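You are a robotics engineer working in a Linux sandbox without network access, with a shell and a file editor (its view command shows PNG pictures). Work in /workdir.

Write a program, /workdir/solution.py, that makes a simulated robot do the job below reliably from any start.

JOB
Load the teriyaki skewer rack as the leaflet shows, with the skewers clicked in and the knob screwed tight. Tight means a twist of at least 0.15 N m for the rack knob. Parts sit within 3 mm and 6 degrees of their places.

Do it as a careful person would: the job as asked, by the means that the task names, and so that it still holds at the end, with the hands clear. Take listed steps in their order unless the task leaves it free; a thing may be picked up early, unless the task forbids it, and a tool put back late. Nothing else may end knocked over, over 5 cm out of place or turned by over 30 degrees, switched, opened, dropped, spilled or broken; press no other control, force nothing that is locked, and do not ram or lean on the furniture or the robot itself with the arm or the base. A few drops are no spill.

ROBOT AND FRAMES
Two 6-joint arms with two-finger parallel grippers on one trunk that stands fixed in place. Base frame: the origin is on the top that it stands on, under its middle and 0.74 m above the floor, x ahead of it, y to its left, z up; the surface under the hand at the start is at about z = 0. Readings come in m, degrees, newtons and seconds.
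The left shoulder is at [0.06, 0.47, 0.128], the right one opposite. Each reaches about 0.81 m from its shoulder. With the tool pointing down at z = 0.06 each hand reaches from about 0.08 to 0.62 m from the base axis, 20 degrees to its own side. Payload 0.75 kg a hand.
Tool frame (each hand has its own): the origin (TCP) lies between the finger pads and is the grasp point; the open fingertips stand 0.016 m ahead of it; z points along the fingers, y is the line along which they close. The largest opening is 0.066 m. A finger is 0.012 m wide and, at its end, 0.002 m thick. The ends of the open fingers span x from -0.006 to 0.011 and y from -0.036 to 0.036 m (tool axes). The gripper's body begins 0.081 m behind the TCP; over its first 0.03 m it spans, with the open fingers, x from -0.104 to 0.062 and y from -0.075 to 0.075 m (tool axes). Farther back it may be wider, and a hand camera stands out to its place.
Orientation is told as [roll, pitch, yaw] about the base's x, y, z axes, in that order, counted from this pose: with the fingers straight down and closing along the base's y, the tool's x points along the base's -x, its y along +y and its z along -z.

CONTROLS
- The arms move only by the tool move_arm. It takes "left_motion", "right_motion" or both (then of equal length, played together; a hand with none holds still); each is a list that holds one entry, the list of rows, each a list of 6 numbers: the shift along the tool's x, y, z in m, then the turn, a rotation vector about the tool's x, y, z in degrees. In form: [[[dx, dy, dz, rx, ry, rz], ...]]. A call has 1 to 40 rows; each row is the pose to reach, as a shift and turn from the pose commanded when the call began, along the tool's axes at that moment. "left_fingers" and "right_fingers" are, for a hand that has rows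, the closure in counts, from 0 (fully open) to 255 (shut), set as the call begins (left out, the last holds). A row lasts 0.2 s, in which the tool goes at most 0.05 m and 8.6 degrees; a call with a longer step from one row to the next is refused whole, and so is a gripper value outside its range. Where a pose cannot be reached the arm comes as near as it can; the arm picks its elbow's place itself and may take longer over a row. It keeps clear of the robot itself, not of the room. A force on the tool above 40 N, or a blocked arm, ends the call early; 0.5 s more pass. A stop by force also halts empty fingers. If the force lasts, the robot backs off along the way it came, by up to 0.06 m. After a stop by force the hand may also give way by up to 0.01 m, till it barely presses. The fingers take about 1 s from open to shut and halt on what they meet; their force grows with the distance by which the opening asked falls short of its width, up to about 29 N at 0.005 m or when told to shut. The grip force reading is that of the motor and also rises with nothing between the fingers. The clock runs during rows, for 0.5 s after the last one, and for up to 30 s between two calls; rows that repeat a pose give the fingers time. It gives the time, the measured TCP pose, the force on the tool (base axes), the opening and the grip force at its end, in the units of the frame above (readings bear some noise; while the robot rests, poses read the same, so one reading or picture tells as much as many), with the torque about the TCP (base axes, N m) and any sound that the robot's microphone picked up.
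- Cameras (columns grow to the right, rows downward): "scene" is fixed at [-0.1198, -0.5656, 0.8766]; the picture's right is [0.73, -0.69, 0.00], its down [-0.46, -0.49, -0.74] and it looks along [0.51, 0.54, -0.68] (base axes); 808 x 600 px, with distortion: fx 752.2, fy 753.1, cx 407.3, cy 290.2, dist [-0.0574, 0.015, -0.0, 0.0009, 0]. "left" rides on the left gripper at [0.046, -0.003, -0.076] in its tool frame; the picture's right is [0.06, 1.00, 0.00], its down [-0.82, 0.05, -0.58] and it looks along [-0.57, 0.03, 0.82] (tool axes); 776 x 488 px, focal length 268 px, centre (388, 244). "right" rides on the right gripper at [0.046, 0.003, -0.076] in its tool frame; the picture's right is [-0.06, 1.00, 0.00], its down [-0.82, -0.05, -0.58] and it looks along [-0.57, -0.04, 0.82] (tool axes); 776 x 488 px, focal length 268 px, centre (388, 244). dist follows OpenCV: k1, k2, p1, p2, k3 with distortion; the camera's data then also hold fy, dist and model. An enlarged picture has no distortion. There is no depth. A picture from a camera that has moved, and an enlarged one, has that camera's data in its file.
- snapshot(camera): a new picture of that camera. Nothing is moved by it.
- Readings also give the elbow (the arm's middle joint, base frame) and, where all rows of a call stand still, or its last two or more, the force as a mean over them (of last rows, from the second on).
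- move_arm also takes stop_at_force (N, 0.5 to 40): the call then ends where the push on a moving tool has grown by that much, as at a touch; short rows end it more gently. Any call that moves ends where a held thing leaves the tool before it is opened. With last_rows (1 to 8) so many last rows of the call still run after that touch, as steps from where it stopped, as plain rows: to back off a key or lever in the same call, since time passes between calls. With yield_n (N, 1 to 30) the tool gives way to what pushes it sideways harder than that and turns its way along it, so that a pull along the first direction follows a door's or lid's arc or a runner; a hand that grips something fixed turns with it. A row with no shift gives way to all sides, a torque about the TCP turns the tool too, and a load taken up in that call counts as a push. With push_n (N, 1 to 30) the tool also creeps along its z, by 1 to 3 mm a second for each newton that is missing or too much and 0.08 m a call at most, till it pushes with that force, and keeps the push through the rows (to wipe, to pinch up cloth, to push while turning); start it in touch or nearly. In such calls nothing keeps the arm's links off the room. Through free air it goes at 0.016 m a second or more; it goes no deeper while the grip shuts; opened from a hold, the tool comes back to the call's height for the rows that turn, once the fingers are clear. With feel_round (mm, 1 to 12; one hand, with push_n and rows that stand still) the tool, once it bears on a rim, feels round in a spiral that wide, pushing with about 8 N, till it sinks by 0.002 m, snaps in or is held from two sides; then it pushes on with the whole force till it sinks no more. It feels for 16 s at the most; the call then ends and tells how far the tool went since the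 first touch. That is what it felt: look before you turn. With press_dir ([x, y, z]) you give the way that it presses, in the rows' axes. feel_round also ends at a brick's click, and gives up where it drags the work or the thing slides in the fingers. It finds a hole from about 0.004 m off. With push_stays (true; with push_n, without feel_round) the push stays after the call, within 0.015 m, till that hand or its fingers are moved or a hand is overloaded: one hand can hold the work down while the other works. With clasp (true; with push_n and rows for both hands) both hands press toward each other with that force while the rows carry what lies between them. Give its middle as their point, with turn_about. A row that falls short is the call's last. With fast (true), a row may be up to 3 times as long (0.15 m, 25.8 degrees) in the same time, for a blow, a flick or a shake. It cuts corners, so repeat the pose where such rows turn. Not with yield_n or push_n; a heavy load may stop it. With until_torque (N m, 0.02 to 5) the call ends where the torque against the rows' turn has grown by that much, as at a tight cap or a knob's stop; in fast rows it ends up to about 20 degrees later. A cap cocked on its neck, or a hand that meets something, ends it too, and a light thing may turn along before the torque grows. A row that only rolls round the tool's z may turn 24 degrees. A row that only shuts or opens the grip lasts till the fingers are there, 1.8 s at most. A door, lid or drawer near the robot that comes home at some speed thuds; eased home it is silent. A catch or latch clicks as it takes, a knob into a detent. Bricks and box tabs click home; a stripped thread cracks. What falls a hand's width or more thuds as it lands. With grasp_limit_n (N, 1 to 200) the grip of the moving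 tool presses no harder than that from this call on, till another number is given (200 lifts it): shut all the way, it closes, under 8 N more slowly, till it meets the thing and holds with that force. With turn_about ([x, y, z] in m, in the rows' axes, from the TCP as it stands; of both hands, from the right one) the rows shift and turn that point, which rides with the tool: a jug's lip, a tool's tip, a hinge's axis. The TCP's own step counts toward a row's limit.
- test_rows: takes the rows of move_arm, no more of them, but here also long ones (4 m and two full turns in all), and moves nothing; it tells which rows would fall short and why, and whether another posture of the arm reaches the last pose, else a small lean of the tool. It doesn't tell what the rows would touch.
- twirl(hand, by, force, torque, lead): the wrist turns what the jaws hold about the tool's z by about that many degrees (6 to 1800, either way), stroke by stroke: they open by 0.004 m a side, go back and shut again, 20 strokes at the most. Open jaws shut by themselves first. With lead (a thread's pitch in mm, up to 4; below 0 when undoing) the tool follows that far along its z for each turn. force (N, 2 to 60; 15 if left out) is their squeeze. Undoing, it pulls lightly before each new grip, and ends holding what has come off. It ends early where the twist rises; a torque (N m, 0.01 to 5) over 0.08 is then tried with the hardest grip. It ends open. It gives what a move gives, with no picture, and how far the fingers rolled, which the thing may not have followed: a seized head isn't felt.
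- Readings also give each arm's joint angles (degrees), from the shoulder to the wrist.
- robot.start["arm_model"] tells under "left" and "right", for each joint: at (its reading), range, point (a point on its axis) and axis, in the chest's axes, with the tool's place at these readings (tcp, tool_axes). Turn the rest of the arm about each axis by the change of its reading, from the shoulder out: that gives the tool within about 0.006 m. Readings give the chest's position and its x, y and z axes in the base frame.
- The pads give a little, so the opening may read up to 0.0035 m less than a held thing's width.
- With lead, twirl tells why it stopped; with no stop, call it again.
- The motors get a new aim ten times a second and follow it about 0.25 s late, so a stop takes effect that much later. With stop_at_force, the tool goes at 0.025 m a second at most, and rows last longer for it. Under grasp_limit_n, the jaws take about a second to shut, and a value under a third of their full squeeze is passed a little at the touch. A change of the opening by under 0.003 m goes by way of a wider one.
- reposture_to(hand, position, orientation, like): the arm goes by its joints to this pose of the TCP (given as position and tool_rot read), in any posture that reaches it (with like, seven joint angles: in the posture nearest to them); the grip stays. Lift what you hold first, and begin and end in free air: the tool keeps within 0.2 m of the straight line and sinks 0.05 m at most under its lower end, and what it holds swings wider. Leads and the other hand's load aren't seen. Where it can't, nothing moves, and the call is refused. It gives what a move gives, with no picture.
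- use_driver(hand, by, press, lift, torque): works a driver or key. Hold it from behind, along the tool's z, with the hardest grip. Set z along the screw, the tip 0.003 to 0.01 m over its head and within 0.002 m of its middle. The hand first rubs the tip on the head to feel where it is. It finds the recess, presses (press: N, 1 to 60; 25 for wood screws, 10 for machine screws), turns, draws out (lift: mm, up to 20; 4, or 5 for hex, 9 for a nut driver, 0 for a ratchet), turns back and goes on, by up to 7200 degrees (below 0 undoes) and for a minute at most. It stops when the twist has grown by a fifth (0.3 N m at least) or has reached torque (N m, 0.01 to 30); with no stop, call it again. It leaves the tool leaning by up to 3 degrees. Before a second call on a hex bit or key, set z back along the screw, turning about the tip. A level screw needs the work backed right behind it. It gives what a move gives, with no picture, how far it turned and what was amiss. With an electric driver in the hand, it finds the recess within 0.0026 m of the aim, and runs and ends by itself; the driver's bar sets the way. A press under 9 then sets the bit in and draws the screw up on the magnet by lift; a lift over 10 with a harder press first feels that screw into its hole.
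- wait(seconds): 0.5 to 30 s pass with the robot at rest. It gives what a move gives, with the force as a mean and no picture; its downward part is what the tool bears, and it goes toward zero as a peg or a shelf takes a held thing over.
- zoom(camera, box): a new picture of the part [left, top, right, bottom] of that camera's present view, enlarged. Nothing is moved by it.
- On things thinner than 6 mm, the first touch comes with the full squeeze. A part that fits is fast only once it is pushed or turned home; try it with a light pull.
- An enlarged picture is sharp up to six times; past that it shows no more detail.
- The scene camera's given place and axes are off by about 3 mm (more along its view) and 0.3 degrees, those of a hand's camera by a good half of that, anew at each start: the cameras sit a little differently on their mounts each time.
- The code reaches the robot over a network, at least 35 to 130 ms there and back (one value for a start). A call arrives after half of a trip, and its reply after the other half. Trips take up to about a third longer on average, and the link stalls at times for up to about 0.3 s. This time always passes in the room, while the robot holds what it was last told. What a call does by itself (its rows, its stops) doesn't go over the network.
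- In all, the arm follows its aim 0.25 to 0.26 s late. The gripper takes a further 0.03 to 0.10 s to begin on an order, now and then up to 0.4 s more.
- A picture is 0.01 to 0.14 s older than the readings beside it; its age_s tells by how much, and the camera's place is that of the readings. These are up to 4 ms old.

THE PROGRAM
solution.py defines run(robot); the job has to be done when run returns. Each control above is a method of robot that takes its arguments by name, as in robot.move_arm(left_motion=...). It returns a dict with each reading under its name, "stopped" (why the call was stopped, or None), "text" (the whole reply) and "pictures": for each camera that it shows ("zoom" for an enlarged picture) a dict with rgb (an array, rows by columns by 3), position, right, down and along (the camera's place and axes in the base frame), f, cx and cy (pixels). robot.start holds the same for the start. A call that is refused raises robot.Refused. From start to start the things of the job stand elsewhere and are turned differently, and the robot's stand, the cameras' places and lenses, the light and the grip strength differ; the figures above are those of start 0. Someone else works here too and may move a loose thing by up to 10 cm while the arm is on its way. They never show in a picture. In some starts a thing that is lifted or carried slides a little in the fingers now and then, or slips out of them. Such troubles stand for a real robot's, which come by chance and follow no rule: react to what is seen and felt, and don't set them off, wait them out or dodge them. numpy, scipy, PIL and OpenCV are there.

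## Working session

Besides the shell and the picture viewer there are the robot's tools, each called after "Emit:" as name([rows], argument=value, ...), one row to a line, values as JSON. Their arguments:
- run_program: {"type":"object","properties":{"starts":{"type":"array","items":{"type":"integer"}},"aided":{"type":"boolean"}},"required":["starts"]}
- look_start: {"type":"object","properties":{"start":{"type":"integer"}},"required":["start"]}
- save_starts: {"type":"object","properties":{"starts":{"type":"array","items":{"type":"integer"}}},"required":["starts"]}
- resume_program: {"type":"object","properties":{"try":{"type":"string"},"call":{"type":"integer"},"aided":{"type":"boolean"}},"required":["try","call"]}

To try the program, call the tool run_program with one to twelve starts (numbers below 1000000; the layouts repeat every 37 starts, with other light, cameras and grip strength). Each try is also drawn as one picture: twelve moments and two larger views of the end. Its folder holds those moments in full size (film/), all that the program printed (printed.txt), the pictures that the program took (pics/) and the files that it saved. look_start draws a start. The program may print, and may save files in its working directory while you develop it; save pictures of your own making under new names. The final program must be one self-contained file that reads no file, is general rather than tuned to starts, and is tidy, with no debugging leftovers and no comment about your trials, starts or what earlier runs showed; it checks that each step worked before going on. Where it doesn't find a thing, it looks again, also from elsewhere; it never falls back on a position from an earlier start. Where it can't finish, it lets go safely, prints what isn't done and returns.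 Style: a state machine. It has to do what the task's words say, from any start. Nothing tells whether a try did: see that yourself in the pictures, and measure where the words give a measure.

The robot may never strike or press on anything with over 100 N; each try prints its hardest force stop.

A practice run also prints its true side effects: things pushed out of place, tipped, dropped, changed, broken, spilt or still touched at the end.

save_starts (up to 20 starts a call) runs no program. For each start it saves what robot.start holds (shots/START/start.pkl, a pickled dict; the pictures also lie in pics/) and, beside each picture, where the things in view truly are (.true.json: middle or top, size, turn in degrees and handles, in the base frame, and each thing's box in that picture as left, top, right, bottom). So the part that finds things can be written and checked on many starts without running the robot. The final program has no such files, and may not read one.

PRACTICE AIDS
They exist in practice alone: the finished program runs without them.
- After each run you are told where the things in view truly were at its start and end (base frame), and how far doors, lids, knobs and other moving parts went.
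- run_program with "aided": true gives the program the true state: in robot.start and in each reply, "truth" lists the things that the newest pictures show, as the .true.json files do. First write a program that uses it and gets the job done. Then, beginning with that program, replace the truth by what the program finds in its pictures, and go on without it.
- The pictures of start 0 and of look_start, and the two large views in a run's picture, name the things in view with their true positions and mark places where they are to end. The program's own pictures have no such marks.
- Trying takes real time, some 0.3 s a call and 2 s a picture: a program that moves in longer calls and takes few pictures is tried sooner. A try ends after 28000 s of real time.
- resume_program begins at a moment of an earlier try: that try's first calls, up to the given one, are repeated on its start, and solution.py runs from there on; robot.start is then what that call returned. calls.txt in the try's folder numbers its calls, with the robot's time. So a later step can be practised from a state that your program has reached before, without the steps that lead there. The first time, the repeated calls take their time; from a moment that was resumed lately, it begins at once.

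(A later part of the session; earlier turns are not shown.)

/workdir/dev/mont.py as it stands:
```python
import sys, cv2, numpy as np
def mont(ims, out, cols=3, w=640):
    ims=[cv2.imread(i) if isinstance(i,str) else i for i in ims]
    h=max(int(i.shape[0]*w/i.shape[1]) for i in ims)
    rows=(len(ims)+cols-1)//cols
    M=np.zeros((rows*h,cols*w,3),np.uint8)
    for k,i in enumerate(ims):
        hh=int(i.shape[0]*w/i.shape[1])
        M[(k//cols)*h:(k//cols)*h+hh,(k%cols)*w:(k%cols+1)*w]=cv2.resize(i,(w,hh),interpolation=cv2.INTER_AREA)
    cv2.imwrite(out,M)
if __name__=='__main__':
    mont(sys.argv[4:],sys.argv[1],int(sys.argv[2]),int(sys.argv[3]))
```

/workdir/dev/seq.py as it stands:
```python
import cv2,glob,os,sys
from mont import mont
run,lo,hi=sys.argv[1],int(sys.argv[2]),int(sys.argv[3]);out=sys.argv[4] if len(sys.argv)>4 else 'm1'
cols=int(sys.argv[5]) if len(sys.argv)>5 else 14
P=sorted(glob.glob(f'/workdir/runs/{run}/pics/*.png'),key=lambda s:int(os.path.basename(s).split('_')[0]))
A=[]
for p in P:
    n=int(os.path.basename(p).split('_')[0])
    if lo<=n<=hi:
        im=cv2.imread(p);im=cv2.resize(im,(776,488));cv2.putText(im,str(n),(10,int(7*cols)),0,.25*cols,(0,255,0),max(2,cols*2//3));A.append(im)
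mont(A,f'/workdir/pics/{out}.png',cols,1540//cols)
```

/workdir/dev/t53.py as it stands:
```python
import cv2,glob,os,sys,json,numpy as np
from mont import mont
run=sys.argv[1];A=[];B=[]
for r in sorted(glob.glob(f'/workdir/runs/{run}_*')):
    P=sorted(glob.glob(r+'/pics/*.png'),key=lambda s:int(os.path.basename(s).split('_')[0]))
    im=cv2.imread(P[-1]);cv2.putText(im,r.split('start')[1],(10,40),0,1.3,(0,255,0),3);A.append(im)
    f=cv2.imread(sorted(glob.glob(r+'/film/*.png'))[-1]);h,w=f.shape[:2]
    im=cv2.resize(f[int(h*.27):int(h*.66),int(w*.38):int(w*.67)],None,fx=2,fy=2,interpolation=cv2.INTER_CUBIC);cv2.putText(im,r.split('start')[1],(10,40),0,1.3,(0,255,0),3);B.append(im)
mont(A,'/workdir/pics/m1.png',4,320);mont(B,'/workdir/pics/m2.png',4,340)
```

Emit:
run_program(starts=[7400,7403,7406,7409,7412,7415,7418,7421,7424,7428,7432,7435])

```text
start 7400: the program ran to its end; ended at 1835 s after 1336 calls; force stops 0; side effects: none; picture: runs/048_start7400/film.png
truly, at the start (base frame, m): skewer rack middle [0.361, 0.145, 0.094], turned -90.0 degrees; chicken chunk middle [0.22, 0.445, 0.02], turned 107.0 degrees; chicken chunk middle [0.241, 0.376, 0.02], turned 154.0 degrees; chicken chunk middle [0.262, 0.307, 0.02], turned -159.0 degrees; mushroom cap middle [0.25, -0.027, 0.021], turned 118.0 degrees; mushroom cap middle [0.247, -0.099, 0.021], turned 165.0 degrees; mushroom cap middle [0.243, -0.171, 0.021], turned -148.0 degrees; chicken chunk middle [0.289, 0.466, 0.02], turned 169.0 degrees; chicken chunk middle [0.31, 0.397, 0.02], turned -144.0 degrees; chicken chunk middle [0.331, 0.328, 0.02], turned -97.0 degrees; pineapple chunk middle [0.32, -0.031, 0.018], turned -180.0 degrees; pineapple chunk middle [0.317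, -0.104, 0.018], turned -133.0 degrees; pineapple chunk middle [0.315, -0.176, 0.018], turned -86.0 degrees; broccoli crown middle [0.394, -0.034, 0.029], turned -149.0 degrees; broccoli crown middle [0.39, -0.106, 0.029], turned -102.0 degrees; broccoli crown middle [0.387, -0.178, 0.029], turned -55.0 degrees
truly, at the end (base frame, m): skewer rack middle [0.361, 0.145, 0.094], turned -90.0 degrees; chicken chunk middle [0.39, 0.095, 0.042], turned -44.0 degrees; chicken chunk middle [0.302, 0.145, 0.042], turned 128.0 degrees; chicken chunk middle [0.39, 0.094, 0.088], turned -167.0 degrees; mushroom cap middle [0.39, 0.094, 0.065], turned 145.0 degrees; mushroom cap middle [0.301, 0.146, 0.065], turned 171.0 degrees; mushroom cap middle [0.39, 0.195, 0.065], turned -139.0 degrees; chicken chunk middle [0.389, 0.197, 0.042], turned 118.0 degrees; chicken chunk middle [0.301, 0.146, 0.088], turned 176.0 degrees; chicken chunk middle [0.389, 0.197, 0.088], turned -137.0 degrees; pineapple chunk middle [0.388, 0.096, 0.108], turned -165.0 degrees; pineapple chunk middle [0.301, 0.145, 0.108], turned -119.0 degrees; pineapple chunk middle [0.39, 0.194, 0.108], turned -64.0 degrees; broccoli crown middle [0.389, 0.095, 0.135], turned -145.0 degrees; broccoli crown middle [0.301, 0.146, 0.135], turned -98.0 degrees; broccoli crown middle [0.389, 0.196, 0.135], turned -21.0 degrees
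The knob is down and tightened with 0.32 N m.

start 7403: the program ran to its end; ended at 2032 s after 1429 calls; force stops 0; side effects: none; picture: runs/048_start7403/film.png
truly, at the start (base frame, m): skewer rack middle [0.391, 0.146, 0.094], turned -88.0 degrees; chicken chunk middle [0.198, 0.447, 0.02], turned 109.0 degrees; chicken chunk middle [0.221, 0.378, 0.02], turned 156.0 degrees; chicken chunk middle [0.244, 0.31, 0.02], turned -157.0 degrees; mushroom cap middle [0.274, -0.012, 0.021], turned 116.0 degrees; mushroom cap middle [0.268, -0.084, 0.021], turned 163.0 degrees; mushroom cap middle [0.261, -0.155, 0.021], turned -150.0 degrees; chicken chunk middle [0.266, 0.47, 0.02], turned 171.0 degrees; chicken chunk middle [0.289, 0.401, 0.02], turned -142.0 degrees; chicken chunk middle [0.312, 0.333, 0.02], turned -95.0 degrees; pineapple chunk middle [0.344, -0.018, 0.018], turned 178.0 degrees; pineapple chunk middle [0.338, -0.091, 0.018], turned -135.0 degrees; pineapple chunk middle [0.333, -0.163, 0.018], turned -88.0 degrees; broccoli crown middle [0.418, -0.024, 0.029], turned -151.0 degrees; broccoli crown middle [0.411, -0.096, 0.029], turned -104.0 degrees; broccoli crown middle [0.404, -0.168, 0.029], turned -57.0 degrees
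truly, at the end (base frame, m): skewer rack middle [0.391, 0.116, 0.094], turned -88.0 degrees; chicken chunk middle [0.416, 0.167, 0.042], turned 51.0 degrees; chicken chunk middle [0.421, 0.067, 0.042], turned 116.0 degrees; chicken chunk middle [0.332, 0.113, 0.088], turned -169.0 degrees; mushroom cap middle [0.422, 0.067, 0.065], turned 137.0 degrees; mushroom cap middle [0.331, 0.114, 0.065], turned 174.0 degrees; mushroom cap middle [0.417, 0.168, 0.065], turned -138.0 degrees; chicken chunk middle [0.331, 0.114, 0.042], turned 130.0 degrees; chicken chunk middle [0.421, 0.068, 0.088], turned -178.0 degrees; chicken chunk middle [0.417, 0.169, 0.088], turned -134.0 degrees; pineapple chunk middle [0.42, 0.068, 0.108], turned 140.0 degrees; pineapple chunk middle [0.331, 0.112, 0.108], turned -122.0 degrees; pineapple chunk middle [0.417, 0.167, 0.108], turned -68.0 degrees; broccoli crown middle [0.422, 0.068, 0.135], turned 168.0 degrees; broccoli crown middle [0.331, 0.115, 0.135], turned -123.0 degrees; broccoli crown middle [0.418, 0.167, 0.135], turned -35.0 degrees
The knob is down and tightened with 0.30 N m.

start 7406: the program ran to its end; ended at 1807 s after 1331 calls; force stops 0; side effects: none; picture: runs/048_start7406/film.png
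truly, at the start (base frame, m): skewer rack middle [0.368, 0.14, 0.094], turned -88.0 degrees; chicken chunk middle [0.233, 0.503, 0.02], turned 89.0 degrees; chicken chunk middle [0.232, 0.431, 0.02], turned 136.0 degrees; chicken chunk middle [0.231, 0.359, 0.02], turned -177.0 degrees; mushroom cap middle [0.257, -0.023, 0.021], turned 118.0 degrees; mushroom cap middle [0.253, -0.095, 0.021], turned 165.0 degrees; mushroom cap middle [0.249, -0.167, 0.021], turned -148.0 degrees; chicken chunk middle [0.305, 0.502, 0.02], turned 151.0 degrees; chicken chunk middle [0.304, 0.43, 0.02], turned -162.0 degrees; chicken chunk middle [0.303, 0.358, 0.02], turned -115.0 degrees; pineapple chunk middle [0.327, -0.028, 0.018], turned 180.0 degrees; pineapple chunk middle [0.324, -0.101, 0.018], turned -133.0 degrees; pineapple chunk middle [0.321, -0.173, 0.018], turned -86.0 degrees; broccoli crown middle [0.401, -0.032, 0.029], turned -149.0 degrees; broccoli crown middle [0.397, -0.104, 0.029], turned -102.0 degrees; broccoli crown middle [0.392, -0.176, 0.029], turned -55.0 degrees
truly, at the end (base frame, m): skewer rack middle [0.368, 0.14, 0.094], turned -88.0 degrees; chicken chunk middle [0.399, 0.092, 0.042], turned 4.0 degrees; chicken chunk middle [0.311, 0.138, 0.042], turned 73.0 degrees; chicken chunk middle [0.396, 0.19, 0.042], turned 157.0 degrees; mushroom cap middle [0.4, 0.091, 0.065], turned 141.0 degrees; mushroom cap middle [0.312, 0.137, 0.065], turned -180.0 degrees; mushroom cap middle [0.397, 0.191, 0.065], turned -138.0 degrees; chicken chunk middle [0.399, 0.09, 0.088], turned 90.0 degrees; chicken chunk middle [0.31, 0.138, 0.088], turned 155.0 degrees; chicken chunk middle [0.396, 0.19, 0.088], turned -154.0 degrees; pineapple chunk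 middle [0.398, 0.091, 0.108], turned -167.0 degrees; pineapple chunk middle [0.31, 0.137, 0.108], turned -120.0 degrees; pineapple chunk middle [0.397, 0.191, 0.108], turned -56.0 degrees; broccoli crown middle [0.398, 0.091, 0.135], turned -146.0 degrees; broccoli crown middle [0.309, 0.139, 0.135], turned -96.0 degrees; broccoli crown middle [0.395, 0.192, 0.135], turned -26.0 degrees
The knob is down and tightened with 0.30 N m.

start 7409: the program ran to its end; ended at 1929 s after 1447 calls; force stops 0; side effects: none; picture: runs/048_start7409/film.png
truly, at the start (base frame, m): skewer rack middle [0.376, 0.135, 0.094], turned -90.0 degrees; chicken chunk middle [0.214, 0.447, 0.02], turned 106.0 degrees; chicken chunk middle [0.233, 0.378, 0.02], turned 153.0 degrees; chicken chunk middle [0.253, 0.308, 0.02], turned -160.0 degrees; mushroom cap middle [0.21, -0.024, 0.021], turned 119.0 degrees; mushroom cap middle [0.208, -0.096, 0.021], turned 166.0 degrees; mushroom cap middle [0.206, -0.168, 0.021], turned -147.0 degrees; chicken chunk middle [0.283, 0.466, 0.02], turned 168.0 degrees; chicken chunk middle [0.303, 0.397, 0.02], turned -145.0 degrees; chicken chunk middle [0.322, 0.328, 0.02], turned -98.0 degrees; pineapple chunk middle [0.28, -0.026, 0.018], turned -179.0 degrees; pineapple chunk middle [0.279, -0.099, 0.018], turned -132.0 degrees; pineapple chunk middle [0.278, -0.171, 0.018], turned -85.0 degrees; broccoli crown middle [0.354, -0.027, 0.029], turned -148.0 degrees; broccoli crown middle [0.351, -0.099, 0.029], turned -101.0 degrees; broccoli crown middle [0.349, -0.171, 0.029], turned -54.0 degrees
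truly, at the end (base frame, m): skewer rack middle [0.375, 0.135, 0.094], turned -90.0 degrees; chicken chunk middle [0.405, 0.086, 0.042], turned -143.0 degrees; chicken chunk middle [0.405, 0.187, 0.042], turned 82.0 degrees; chicken chunk middle [0.404, 0.086, 0.088], turned -169.0 degrees; mushroom cap middle [0.403, 0.086, 0.065], turned 145.0 degrees; mushroom cap middle [0.317, 0.136, 0.065], turned -171.0 degrees; mushroom cap middle [0.406, 0.186, 0.065], turned -139.0 degrees; chicken chunk middle [0.318, 0.137, 0.042], turned 65.0 degrees; chicken chunk middle [0.319, 0.135, 0.088], turned 175.0 degrees; chicken chunk middle [0.406, 0.185, 0.088], turned -137.0 degrees; pineapple chunk middle [0.403, 0.084, 0.108], turned -163.0 degrees; pineapple chunk middle [0.317, 0.135, 0.108], turned -139.0 degrees; pineapple chunk middle [0.405, 0.185, 0.108], turned -77.0 degrees; broccoli crown middle [0.405, 0.086, 0.135], turned -161.0 degrees; broccoli crown middle [0.315, 0.137, 0.135], turned -90.0 degrees; broccoli crown middle [0.403, 0.186, 0.135], turned -20.0 degrees
approach: the chicken cannot be measured
The knob is down and tightened with 0.33 N m.

start 7412: the program ran to its end; ended at 2226 s after 1713 calls; force stops 0; side effects: none; picture: runs/048_start7412/film.png
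truly, at the start (base frame, m): skewer rack middle [0.379, 0.096, 0.094], turned -89.0 degrees; chicken chunk middle [0.179, 0.421, 0.02], turned 94.0 degrees; chicken chunk middle [0.183, 0.349, 0.02], turned 141.0 degrees; chicken chunk middle [0.188, 0.277, 0.02], turned -172.0 degrees; mushroom cap middle [0.222, -0.066, 0.021], turned 114.0 degrees; mushroom cap middle [0.213, -0.138, 0.021], turned 161.0 degrees; mushroom cap middle [0.204, -0.209, 0.021], turned -152.0 degrees; chicken chunk middle [0.251, 0.426, 0.02], turned 156.0 degrees; chicken chunk middle [0.255, 0.354, 0.02], turned -157.0 degrees; chicken chunk middle [0.26, 0.282, 0.02], turned -110.0 degrees; pineapple chunk middle [0.292, -0.075, 0.018], turned 176.0 degrees; pineapple chunk middle [0.275, -0.22, 0.018], turned -90.0 degrees; broccoli crown middle [0.365, -0.084, 0.029], turned -153.0 degrees; broccoli crown middle [0.356, -0.156, 0.029], turned -106.0 degrees; broccoli crown middle [0.346, -0.227, 0.029], turned -59.0 degrees; skewer brace middle [0.407, 0.41, 0.007], turned -22.0 degrees
truly, at the end (base frame, m): skewer rack middle [0.379, 0.096, 0.094], turned -89.0 degrees; chicken chunk middle [0.407, 0.146, 0.088], turned 28.0 degrees; chicken chunk middle [0.408, 0.046, 0.042], turned 33.0 degrees; chicken chunk middle [0.409, 0.046, 0.088], turned -165.0 degrees; mushroom cap middle [0.408, 0.046, 0.065], turned 141.0 degrees; mushroom cap middle [0.321, 0.094, 0.065], turned 179.0 degrees; mushroom cap middle [0.407, 0.145, 0.065], turned -142.0 degrees; chicken chunk middle [0.407, 0.146, 0.042], turned 162.0 degrees; chicken chunk middle [0.321, 0.094, 0.088], turned -124.0 degrees; pineapple chunk middle [0.407, 0.046, 0.108], turned -167.0 degrees; pineapple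 chunk middle [0.32, 0.093, 0.108], turned -124.0 degrees; pineapple chunk middle [0.408, 0.144, 0.108], turned -67.0 degrees; broccoli crown middle [0.409, 0.046, 0.135], turned -144.0 degrees; broccoli crown middle [0.32, 0.094, 0.135], turned -67.0 degrees; broccoli crown middle [0.406, 0.148, 0.135], turned -24.0 degrees; skewer brace middle [0.365, 0.095, 0.169], turned -89.0 degrees
approach: the chicken is not where it was
seat_spider: stopped in row 17 (left hand): the held thing left the tool; the commanded pose is now the measured one
The knob is down and tightened with 0.31 N m.

start 7415: the program ran to its end; ended at 1893 s after 1299 calls; force stops 0; side effects: none; picture: runs/048_start7415/film.png
truly, at the start (base frame, m): skewer rack middle [0.382, 0.139, 0.094], turned -93.0 degrees; chicken chunk middle [0.248, 0.47, 0.02], turned 82.0 degrees; chicken chunk middle [0.238, 0.399, 0.02], turned 129.0 degrees; chicken chunk middle [0.228, 0.327, 0.02], turned 176.0 degrees; mushroom cap middle [0.212, -0.028, 0.021], turned 119.0 degrees; mushroom cap middle [0.21, -0.1, 0.021], turned 166.0 degrees; mushroom cap middle [0.207, -0.172, 0.021], turned -147.0 degrees; chicken chunk middle [0.319, 0.46, 0.02], turned 144.0 degrees; chicken chunk middle [0.309, 0.389, 0.02], turned -169.0 degrees; chicken chunk middle [0.299, 0.318, 0.02], turned -122.0 degrees; pineapple chunk middle [0.282, -0.031, 0.018], turned -179.0 degrees; pineapple chunk middle [0.281, -0.104, 0.018], turned -132.0 degrees; pineapple chunk middle [0.28, -0.176, 0.018], turned -85.0 degrees; broccoli crown middle [0.356, -0.033, 0.029], turned -148.0 degrees; broccoli crown middle [0.354, -0.105, 0.029], turned -101.0 degrees; broccoli crown middle [0.351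, -0.177, 0.029], turned -54.0 degrees
truly, at the end (base frame, m): skewer rack middle [0.382, 0.139, 0.094], turned -93.0 degrees; chicken chunk middle [0.409, 0.087, 0.042], turned 38.0 degrees; chicken chunk middle [0.324, 0.141, 0.042], turned 101.0 degrees; chicken chunk middle [0.414, 0.186, 0.042], turned 157.0 degrees; mushroom cap middle [0.409, 0.087, 0.065], turned 147.0 degrees; mushroom cap middle [0.324, 0.142, 0.065], turned -171.0 degrees; mushroom cap middle [0.415, 0.188, 0.065], turned -136.0 degrees; chicken chunk middle [0.409, 0.087, 0.088], turned 98.0 degrees; chicken chunk middle [0.324, 0.143, 0.088], turned 158.0 degrees; chicken chunk middle [0.414, 0.186, 0.088], turned -152.0 degrees; pineapple chunk middle [0.407, 0.086, 0.108], turned -162.0 degrees; pineapple chunk middle [0.324, 0.14, 0.108], turned -115.0 degrees; pineapple chunk middle [0.414, 0.186, 0.108], turned -58.0 degrees; broccoli crown middle [0.408, 0.088, 0.135], turned -136.0 degrees; broccoli crown middle [0.322, 0.142, 0.135], turned -89.0 degrees; broccoli crown middle [0.413, 0.188, 0.135], turned -20.0 degrees
The knob is down and tightened with 0.28 N m.

start 7418: the program ran to its end; ended at 2279 s after 1691 calls; force stops 0; side effects: none; picture: runs/048_start7418/film.png
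truly, at the start (base frame, m): skewer rack middle [0.379, 0.141, 0.094], turned -93.0 degrees; chicken chunk middle [0.239, 0.496, 0.02], turned 92.0 degrees; chicken chunk middle [0.242, 0.425, 0.02], turned 139.0 degrees; chicken chunk middle [0.245, 0.353, 0.02], turned -174.0 degrees; mushroom cap middle [0.303, -0.022, 0.021], turned 120.0 degrees; mushroom cap middle [0.302, -0.094, 0.021], turned 167.0 degrees; mushroom cap middle [0.301, -0.166, 0.021], turned -146.0 degrees; chicken chunk middle [0.311, 0.499, 0.02], turned 154.0 degrees; chicken chunk middle [0.314, 0.427, 0.02], turned -159.0 degrees; chicken chunk middle [0.317, 0.356, 0.02], turned -112.0 degrees; pineapple chunk middle [0.373, -0.022, 0.018], turned -178.0 degrees; pineapple chunk middle [0.373, -0.096, 0.018], turned -131.0 degrees; pineapple chunk middle [0.373, -0.168, 0.018], turned -84.0 degrees; broccoli crown middle [0.447, -0.023, 0.029], turned -147.0 degrees; broccoli crown middle [0.446, -0.095, 0.029], turned -100.0 degrees; broccoli crown middle [0.444, -0.167, 0.029], turned -53.0 degrees
truly, at the end (base frame, m): skewer rack middle [0.379, 0.141, 0.094], turned -93.0 degrees; chicken chunk middle [0.405, 0.089, 0.042], turned 13.0 degrees; chicken chunk middle [0.32, 0.145, 0.042], turned 104.0 degrees; chicken chunk middle [0.409, 0.19, 0.042], turned 158.0 degrees; mushroom cap middle [0.406, 0.09, 0.065], turned 137.0 degrees; mushroom cap middle [0.322, 0.144, 0.065], turned 179.0 degrees; mushroom cap middle [0.412, 0.189, 0.065], turned -138.0 degrees; chicken chunk middle [0.406, 0.089, 0.088], turned 100.0 degrees; chicken chunk middle [0.322, 0.143, 0.088], turned 160.0 degrees; chicken chunk middle [0.411, 0.189, 0.088], turned -148.0 degrees; pineapple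 chunk middle [0.405, 0.09, 0.108], turned 168.0 degrees; pineapple chunk middle [0.321, 0.141, 0.108], turned -120.0 degrees; pineapple chunk middle [0.411, 0.188, 0.108], turned -67.0 degrees; broccoli crown middle [0.406, 0.089, 0.135], turned 120.0 degrees; broccoli crown middle [0.32, 0.143, 0.135], turned -67.0 degrees; broccoli crown middle [0.411, 0.191, 0.135], turned -36.0 degrees
pick: stopped in row 9 (left hand): the held thing left the tool; the commanded pose is now the measured one
put_down: stopped in row 13 (right hand): the held thing left the tool; the commanded pose is now the measured one
The knob is down and tightened with 0.25 N m.

start 7421: the program ran to its end; ended at 1990 s after 1434 calls; force stops 0; side effects: none; picture: runs/048_start7421/film.png
truly, at the start (base frame, m): skewer rack middle [0.364, 0.137, 0.094], turned -89.0 degrees; chicken chunk middle [0.217, 0.458, 0.02], turned 100.0 degrees; chicken chunk middle [0.229, 0.387, 0.02], turned 147.0 degrees; chicken chunk middle [0.242, 0.316, 0.02], turned -166.0 degrees; mushroom cap middle [0.242, -0.021, 0.021], turned 121.0 degrees; mushroom cap middle [0.242, -0.093, 0.021], turned 168.0 degrees; mushroom cap middle [0.242, -0.165, 0.021], turned -145.0 degrees; chicken chunk middle [0.288, 0.47, 0.02], turned 162.0 degrees; chicken chunk middle [0.3, 0.4, 0.02], turned -151.0 degrees; chicken chunk middle [0.313, 0.329, 0.02], turned -104.0 degrees; pineapple chunk middle [0.312, -0.021, 0.018], turned -177.0 degrees; pineapple chunk middle [0.313, -0.094, 0.018], turned -130.0 degrees; pineapple chunk middle [0.314, -0.167, 0.018], turned -83.0 degrees; broccoli crown middle [0.386, -0.021, 0.029], turned -146.0 degrees; broccoli crown middle [0.386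, -0.093, 0.029], turned -99.0 degrees; broccoli crown middle [0.386, -0.165, 0.029], turned -52.0 degrees
truly, at the end (base frame, m): skewer rack middle [0.318, 0.173, 0.094], turned -90.0 degrees; chicken chunk middle [0.346, 0.122, 0.042], turned 78.0 degrees; chicken chunk middle [0.261, 0.174, 0.042], turned 124.0 degrees; chicken chunk middle [0.348, 0.122, 0.088], turned -53.0 degrees; mushroom cap middle [0.348, 0.122, 0.065], turned -87.0 degrees; mushroom cap middle [0.26, 0.171, 0.065], turned -179.0 degrees; mushroom cap middle [0.348, 0.223, 0.065], turned -137.0 degrees; chicken chunk middle [0.348, 0.223, 0.042], turned 103.0 degrees; chicken chunk middle [0.347, 0.224, 0.088], turned 155.0 degrees; chicken chunk middle [0.261, 0.174, 0.088], turned -141.0 degrees; pineapple chunk middle [0.349, 0.121, 0.108], turned -40.0 degrees; pineapple chunk middle [0.259, 0.172, 0.108], turned -121.0 degrees; pineapple chunk middle [0.349, 0.222, 0.108], turned -60.0 degrees; broccoli crown middle [0.347, 0.124, 0.135], turned -149.0 degrees; broccoli crown middle [0.26, 0.175, 0.135], turned -96.0 degrees; broccoli crown middle [0.346, 0.223, 0.135], turned -22.0 degrees
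The knob is down and tightened with 0.23 N m.

start 7424: the program ran to its end; ended at 2089 s after 1645 calls; force stops 0; side effects: none; picture: runs/048_start7424/film.png
truly, at the start (base frame, m): skewer rack middle [0.404, 0.137, 0.094], turned -92.0 degrees; chicken chunk middle [0.213, 0.481, 0.02], turned 81.0 degrees; chicken chunk middle [0.201, 0.41, 0.02], turned 128.0 degrees; chicken chunk middle [0.189, 0.339, 0.02], turned 175.0 degrees; mushroom cap middle [0.266, -0.021, 0.021], turned 118.0 degrees; mushroom cap middle [0.263, -0.093, 0.021], turned 165.0 degrees; mushroom cap middle [0.259, -0.165, 0.021], turned -148.0 degrees; chicken chunk middle [0.284, 0.469, 0.02], turned 143.0 degrees; chicken chunk middle [0.272, 0.398, 0.02], turned -170.0 degrees; chicken chunk middle [0.26, 0.327, 0.02], turned -123.0 degrees; pineapple chunk middle [0.336, -0.025, 0.018], turned -180.0 degrees; pineapple chunk middle [0.333, -0.098, 0.018], turned -133.0 degrees; pineapple chunk middle [0.331, -0.17, 0.018], turned -86.0 degrees; broccoli crown middle [0.41, -0.028, 0.029], turned -149.0 degrees; broccoli crown middle [0.406, -0.1, 0.029], turned -102.0 degrees; broccoli crown middle [0.402, -0.172, 0.029], turned -55.0 degrees
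truly, at the end (base frame, m): skewer rack middle [0.404, 0.138, 0.094], turned -92.0 degrees; chicken chunk middle [0.345, 0.14, 0.088], turned 34.0 degrees; chicken chunk middle [0.431, 0.087, 0.042], turned -113.0 degrees; chicken chunk middle [0.346, 0.138, 0.042], turned -178.0 degrees; mushroom cap middle [0.43, 0.088, 0.065], turned 144.0 degrees; mushroom cap middle [0.345, 0.14, 0.065], turned -176.0 degrees; mushroom cap middle [0.433, 0.188, 0.065], turned -137.0 degrees; chicken chunk middle [0.434, 0.187, 0.042], turned 78.0 degrees; chicken chunk middle [0.433, 0.187, 0.088], turned 140.0 degrees; chicken chunk middle [0.431, 0.086, 0.088], turned 171.0 degrees; pineapple chunk middle [0.429, 0.087, 0.108], turned -164.0 degrees; pineapple chunk middle [0.345, 0.138, 0.108], turned -116.0 degrees; pineapple chunk middle [0.434, 0.187, 0.108], turned -63.0 degrees; broccoli crown middle [0.431, 0.087, 0.135], turned -123.0 degrees; broccoli crown middle [0.346, 0.139, 0.135], turned -97.0 degrees; broccoli crown middle [0.434, 0.189, 0.135], turned -21.0 degrees
approach: the chicken cannot be measured
The knob is down and tightened with 0.30 N m.

start 7428: the program ran to its end; ended at 2143 s after 1572 calls; force stops 0; side effects: none; picture: runs/048_start7428/film.png
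truly, at the start (base frame, m): skewer rack middle [0.361, 0.145, 0.094], turned -90.0 degrees; chicken chunk middle [0.21, 0.475, 0.02], turned 80.0 degrees; chicken chunk middle [0.197, 0.405, 0.02], turned 127.0 degrees; chicken chunk middle [0.184, 0.334, 0.02], turned 174.0 degrees; mushroom cap middle [0.251, -0.028, 0.021], turned 122.0 degrees; mushroom cap middle [0.252, -0.1, 0.021], turned 169.0 degrees; mushroom cap middle [0.253, -0.172, 0.021], turned -144.0 degrees; chicken chunk middle [0.28, 0.462, 0.02], turned 142.0 degrees; chicken chunk middle [0.267, 0.392, 0.02], turned -171.0 degrees; chicken chunk middle [0.255, 0.321, 0.02], turned -124.0 degrees; pineapple chunk middle [0.321, -0.027, 0.018], turned -176.0 degrees; pineapple chunk middle [0.323, -0.1, 0.018], turned -129.0 degrees; pineapple chunk middle [0.325, -0.173, 0.018], turned -82.0 degrees; broccoli crown middle [0.395, -0.026, 0.029], turned -145.0 degrees; broccoli crown middle [0.395, -0.098, 0.029], turned -98.0 degrees; broccoli crown middle [0.396, -0.17, 0.029], turned -51.0 degrees
truly, at the end (base frame, m): skewer rack middle [0.361, 0.145, 0.094], turned -90.0 degrees; chicken chunk middle [0.39, 0.093, 0.088], turned 35.0 degrees; chicken chunk middle [0.39, 0.094, 0.042], turned -120.0 degrees; chicken chunk middle [0.39, 0.194, 0.088], turned 113.0 degrees; mushroom cap middle [0.389, 0.096, 0.065], turned 144.0 degrees; mushroom cap middle [0.302, 0.145, 0.065], turned -175.0 degrees; mushroom cap middle [0.391, 0.194, 0.065], turned -139.0 degrees; chicken chunk middle [0.302, 0.146, 0.042], turned 87.0 degrees; chicken chunk middle [0.389, 0.195, 0.042], turned 154.0 degrees; chicken chunk middle [0.302, 0.145, 0.088], turned -138.0 degrees; pineapple chunk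 middle [0.388, 0.095, 0.108], turned 171.0 degrees; pineapple chunk middle [0.303, 0.145, 0.108], turned -118.0 degrees; pineapple chunk middle [0.392, 0.193, 0.108], turned -60.0 degrees; broccoli crown middle [0.391, 0.095, 0.135], turned -139.0 degrees; broccoli crown middle [0.302, 0.146, 0.135], turned -91.0 degrees; broccoli crown middle [0.39, 0.195, 0.135], turned -22.0 degrees
The knob is down and tightened with 0.25 N m.

start 7432: the program ran to its end; ended at 1874 s after 1398 calls; force stops 0; side effects: none; picture: runs/048_start7432/film.png
truly, at the start (base frame, m): skewer rack middle [0.408, 0.131, 0.094], turned -91.0 degrees; chicken chunk middle [0.261, 0.489, 0.02], turned 82.0 degrees; chicken chunk middle [0.251, 0.418, 0.02], turned 129.0 degrees; chicken chunk middle [0.241, 0.346, 0.02], turned 176.0 degrees; mushroom cap middle [0.237, -0.028, 0.021], turned 123.0 degrees; mushroom cap middle [0.239, -0.1, 0.021], turned 170.0 degrees; mushroom cap middle [0.242, -0.172, 0.021], turned -143.0 degrees; chicken chunk middle [0.332, 0.479, 0.02], turned 144.0 degrees; chicken chunk middle [0.322, 0.408, 0.02], turned -169.0 degrees; chicken chunk middle [0.313, 0.337, 0.02], turned -122.0 degrees; pineapple chunk middle [0.307, -0.026, 0.018], turned -175.0 degrees; pineapple chunk middle [0.31, -0.099, 0.018], turned -128.0 degrees; pineapple chunk middle [0.314, -0.171, 0.018], turned -81.0 degrees; broccoli crown middle [0.381, -0.022, 0.029], turned -144.0 degrees; broccoli crown middle [0.383, -0.094, 0.029], turned -97.0 degrees; broccoli crown middle [0.385, -0.167, 0.029], turned -50.0 degrees
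truly, at the end (base frame, m): skewer rack middle [0.408, 0.131, 0.094], turned -91.0 degrees; chicken chunk middle [0.35, 0.132, 0.042], turned 35.0 degrees; chicken chunk middle [0.437, 0.081, 0.042], turned 95.0 degrees; chicken chunk middle [0.438, 0.179, 0.042], turned 155.0 degrees; mushroom cap middle [0.438, 0.079, 0.065], turned 147.0 degrees; mushroom cap middle [0.351, 0.13, 0.065], turned -165.0 degrees; mushroom cap middle [0.438, 0.182, 0.065], turned -136.0 degrees; chicken chunk middle [0.352, 0.13, 0.088], turned 90.0 degrees; chicken chunk middle [0.437, 0.079, 0.088], turned 157.0 degrees; chicken chunk middle [0.437, 0.18, 0.088], turned -158.0 degrees; pineapple chunk middle [0.435, 0.08, 0.108], turned -153.0 degrees; pineapple chunk middle [0.351, 0.129, 0.108], turned -112.0 degrees; pineapple chunk middle [0.439, 0.178, 0.108], turned -52.0 degrees; broccoli crown middle [0.438, 0.081, 0.135], turned -161.0 degrees; broccoli crown middle [0.35, 0.132, 0.135], turned -86.0 degrees; broccoli crown middle [0.436, 0.18, 0.135], turned -19.0 degrees
The knob is down and tightened with 0.32 N m.

start 7435: the program ran to its end; ended at 1974 s after 1499 calls; force stops 0; side effects: none; picture: runs/048_start7435/film.png
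truly, at the start (base frame, m): skewer rack middle [0.361, 0.145, 0.094], turned -90.0 degrees; chicken chunk middle [0.203, 0.451, 0.02], turned 111.0 degrees; chicken chunk middle [0.229, 0.384, 0.02], turned 158.0 degrees; chicken chunk middle [0.255, 0.316, 0.02], turned -155.0 degrees; mushroom cap middle [0.262, -0.01, 0.021], turned 115.0 degrees; mushroom cap middle [0.254, -0.081, 0.021], turned 162.0 degrees; mushroom cap middle [0.247, -0.153, 0.021], turned -151.0 degrees; chicken chunk middle [0.27, 0.477, 0.02], turned 173.0 degrees; chicken chunk middle [0.296, 0.409, 0.02], turned -140.0 degrees; chicken chunk middle [0.322, 0.342, 0.02], turned -93.0 degrees; pineapple chunk middle [0.331, -0.017, 0.018], turned 177.0 degrees; pineapple chunk middle [0.325, -0.09, 0.018], turned -136.0 degrees; pineapple chunk middle [0.318, -0.162, 0.018], turned -89.0 degrees; broccoli crown middle [0.405, -0.024, 0.029], turned -152.0 degrees; broccoli crown middle [0.397, -0.096, 0.029], turned -105.0 degrees; broccoli crown middle [0.389, -0.168, 0.029], turned -58.0 degrees
truly, at the end (base frame, m): skewer rack middle [0.361, 0.145, 0.094], turned -90.0 degrees; chicken chunk middle [0.302, 0.146, 0.088], turned 63.0 degrees; chicken chunk middle [0.39, 0.095, 0.042], turned 114.0 degrees; chicken chunk middle [0.389, 0.093, 0.088], turned -165.0 degrees; mushroom cap middle [0.389, 0.094, 0.065], turned 137.0 degrees; mushroom cap middle [0.303, 0.144, 0.065], turned 174.0 degrees; mushroom cap middle [0.389, 0.194, 0.065], turned -136.0 degrees; chicken chunk middle [0.302, 0.145, 0.042], turned 129.0 degrees; chicken chunk middle [0.389, 0.195, 0.042], turned 166.0 degrees; chicken chunk middle [0.388, 0.195, 0.088], turned -134.0 degrees; pineapple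 chunk middle [0.389, 0.094, 0.108], turned -159.0 degrees; pineapple chunk middle [0.3, 0.145, 0.108], turned -150.0 degrees; pineapple chunk middle [0.389, 0.194, 0.108], turned -71.0 degrees; broccoli crown middle [0.39, 0.095, 0.135], turned -148.0 degrees; broccoli crown middle [0.301, 0.146, 0.135], turned -98.0 degrees; broccoli crown middle [0.388, 0.195, 0.135], turned -38.0 degrees
The knob is down and tightened with 0.35 N m.
```

```bash
cd /workdir/dev; python t53.py 048; cat > t75.py <<'E'
import cv2,glob
from mont import mont
A=[]
for s in (7403,7421):
    for p in sorted(glob.glob(f'/workdir/runs/048_start{s}/film/*.png'))[:6]:
        f=cv2.imread(p);h,w=f.shape[:2];im=cv2.resize(f[int(h*.15):int(h*.75),int(w*.25):int(w*.75)],None,fx=1.5,fy=1.5);cv2.putText(im,f'{s} '+p.split('/')[-1][3:-4],(10,40),0,1.3,(0,255,0),3);A.append(im)
mont(A,'/workdir/pics/m3.png',6,260)
E
python t75.py; python seq.py 048_start7412 1440 1640 m4 10; cmp ../solution.py ../runs/048_start7400/solution.py && echo same
```

```text
same
```

View /workdir/pics/m1.png

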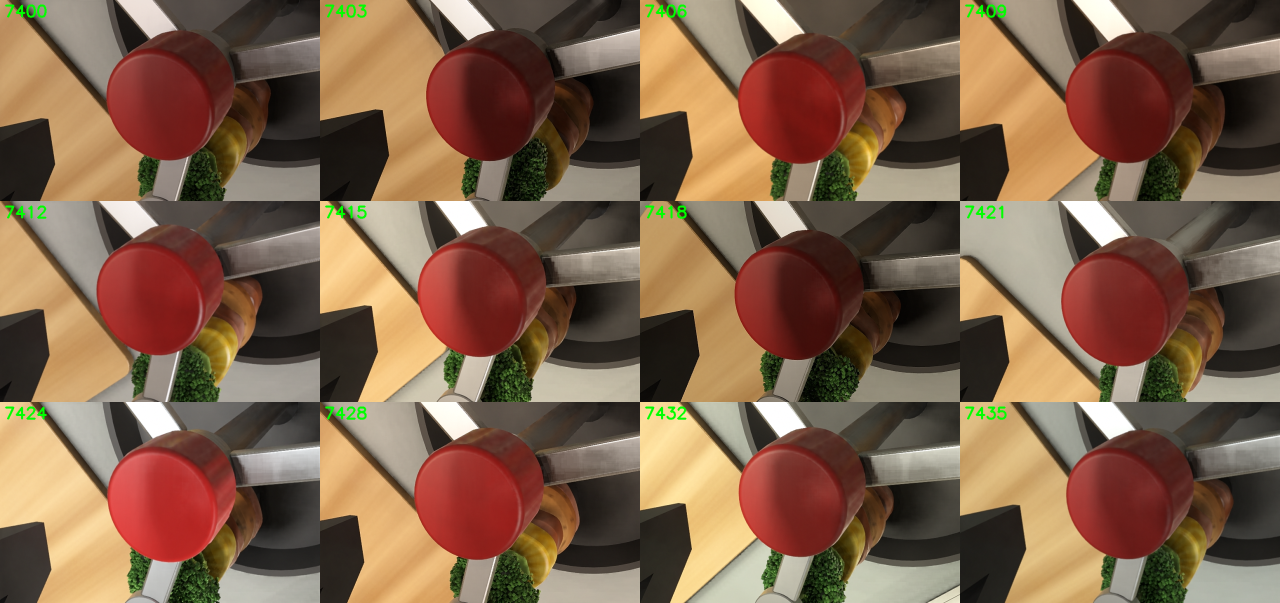

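View /workdir/pics/m2.png

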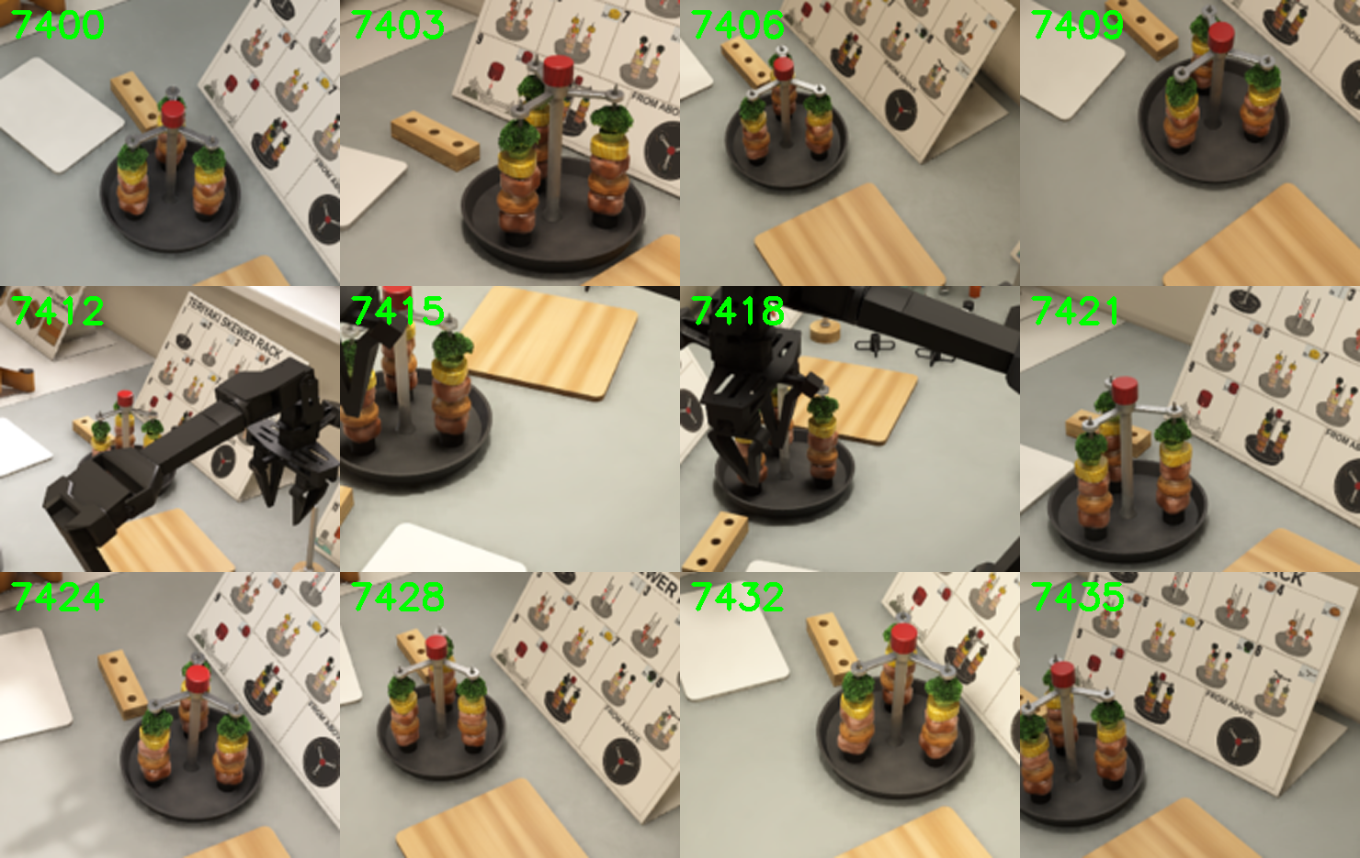

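View /workdir/pics/m3.png

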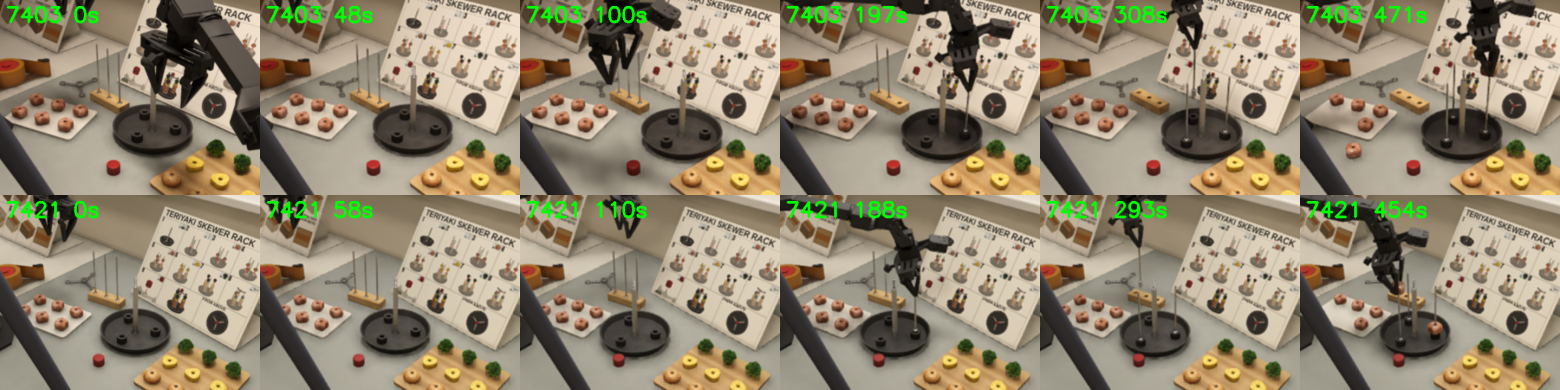

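View /workdir/pics/m4.png

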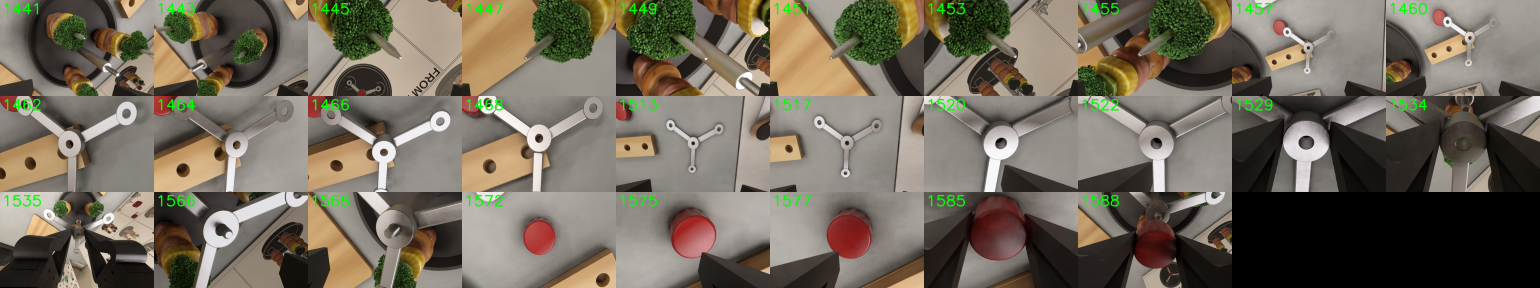

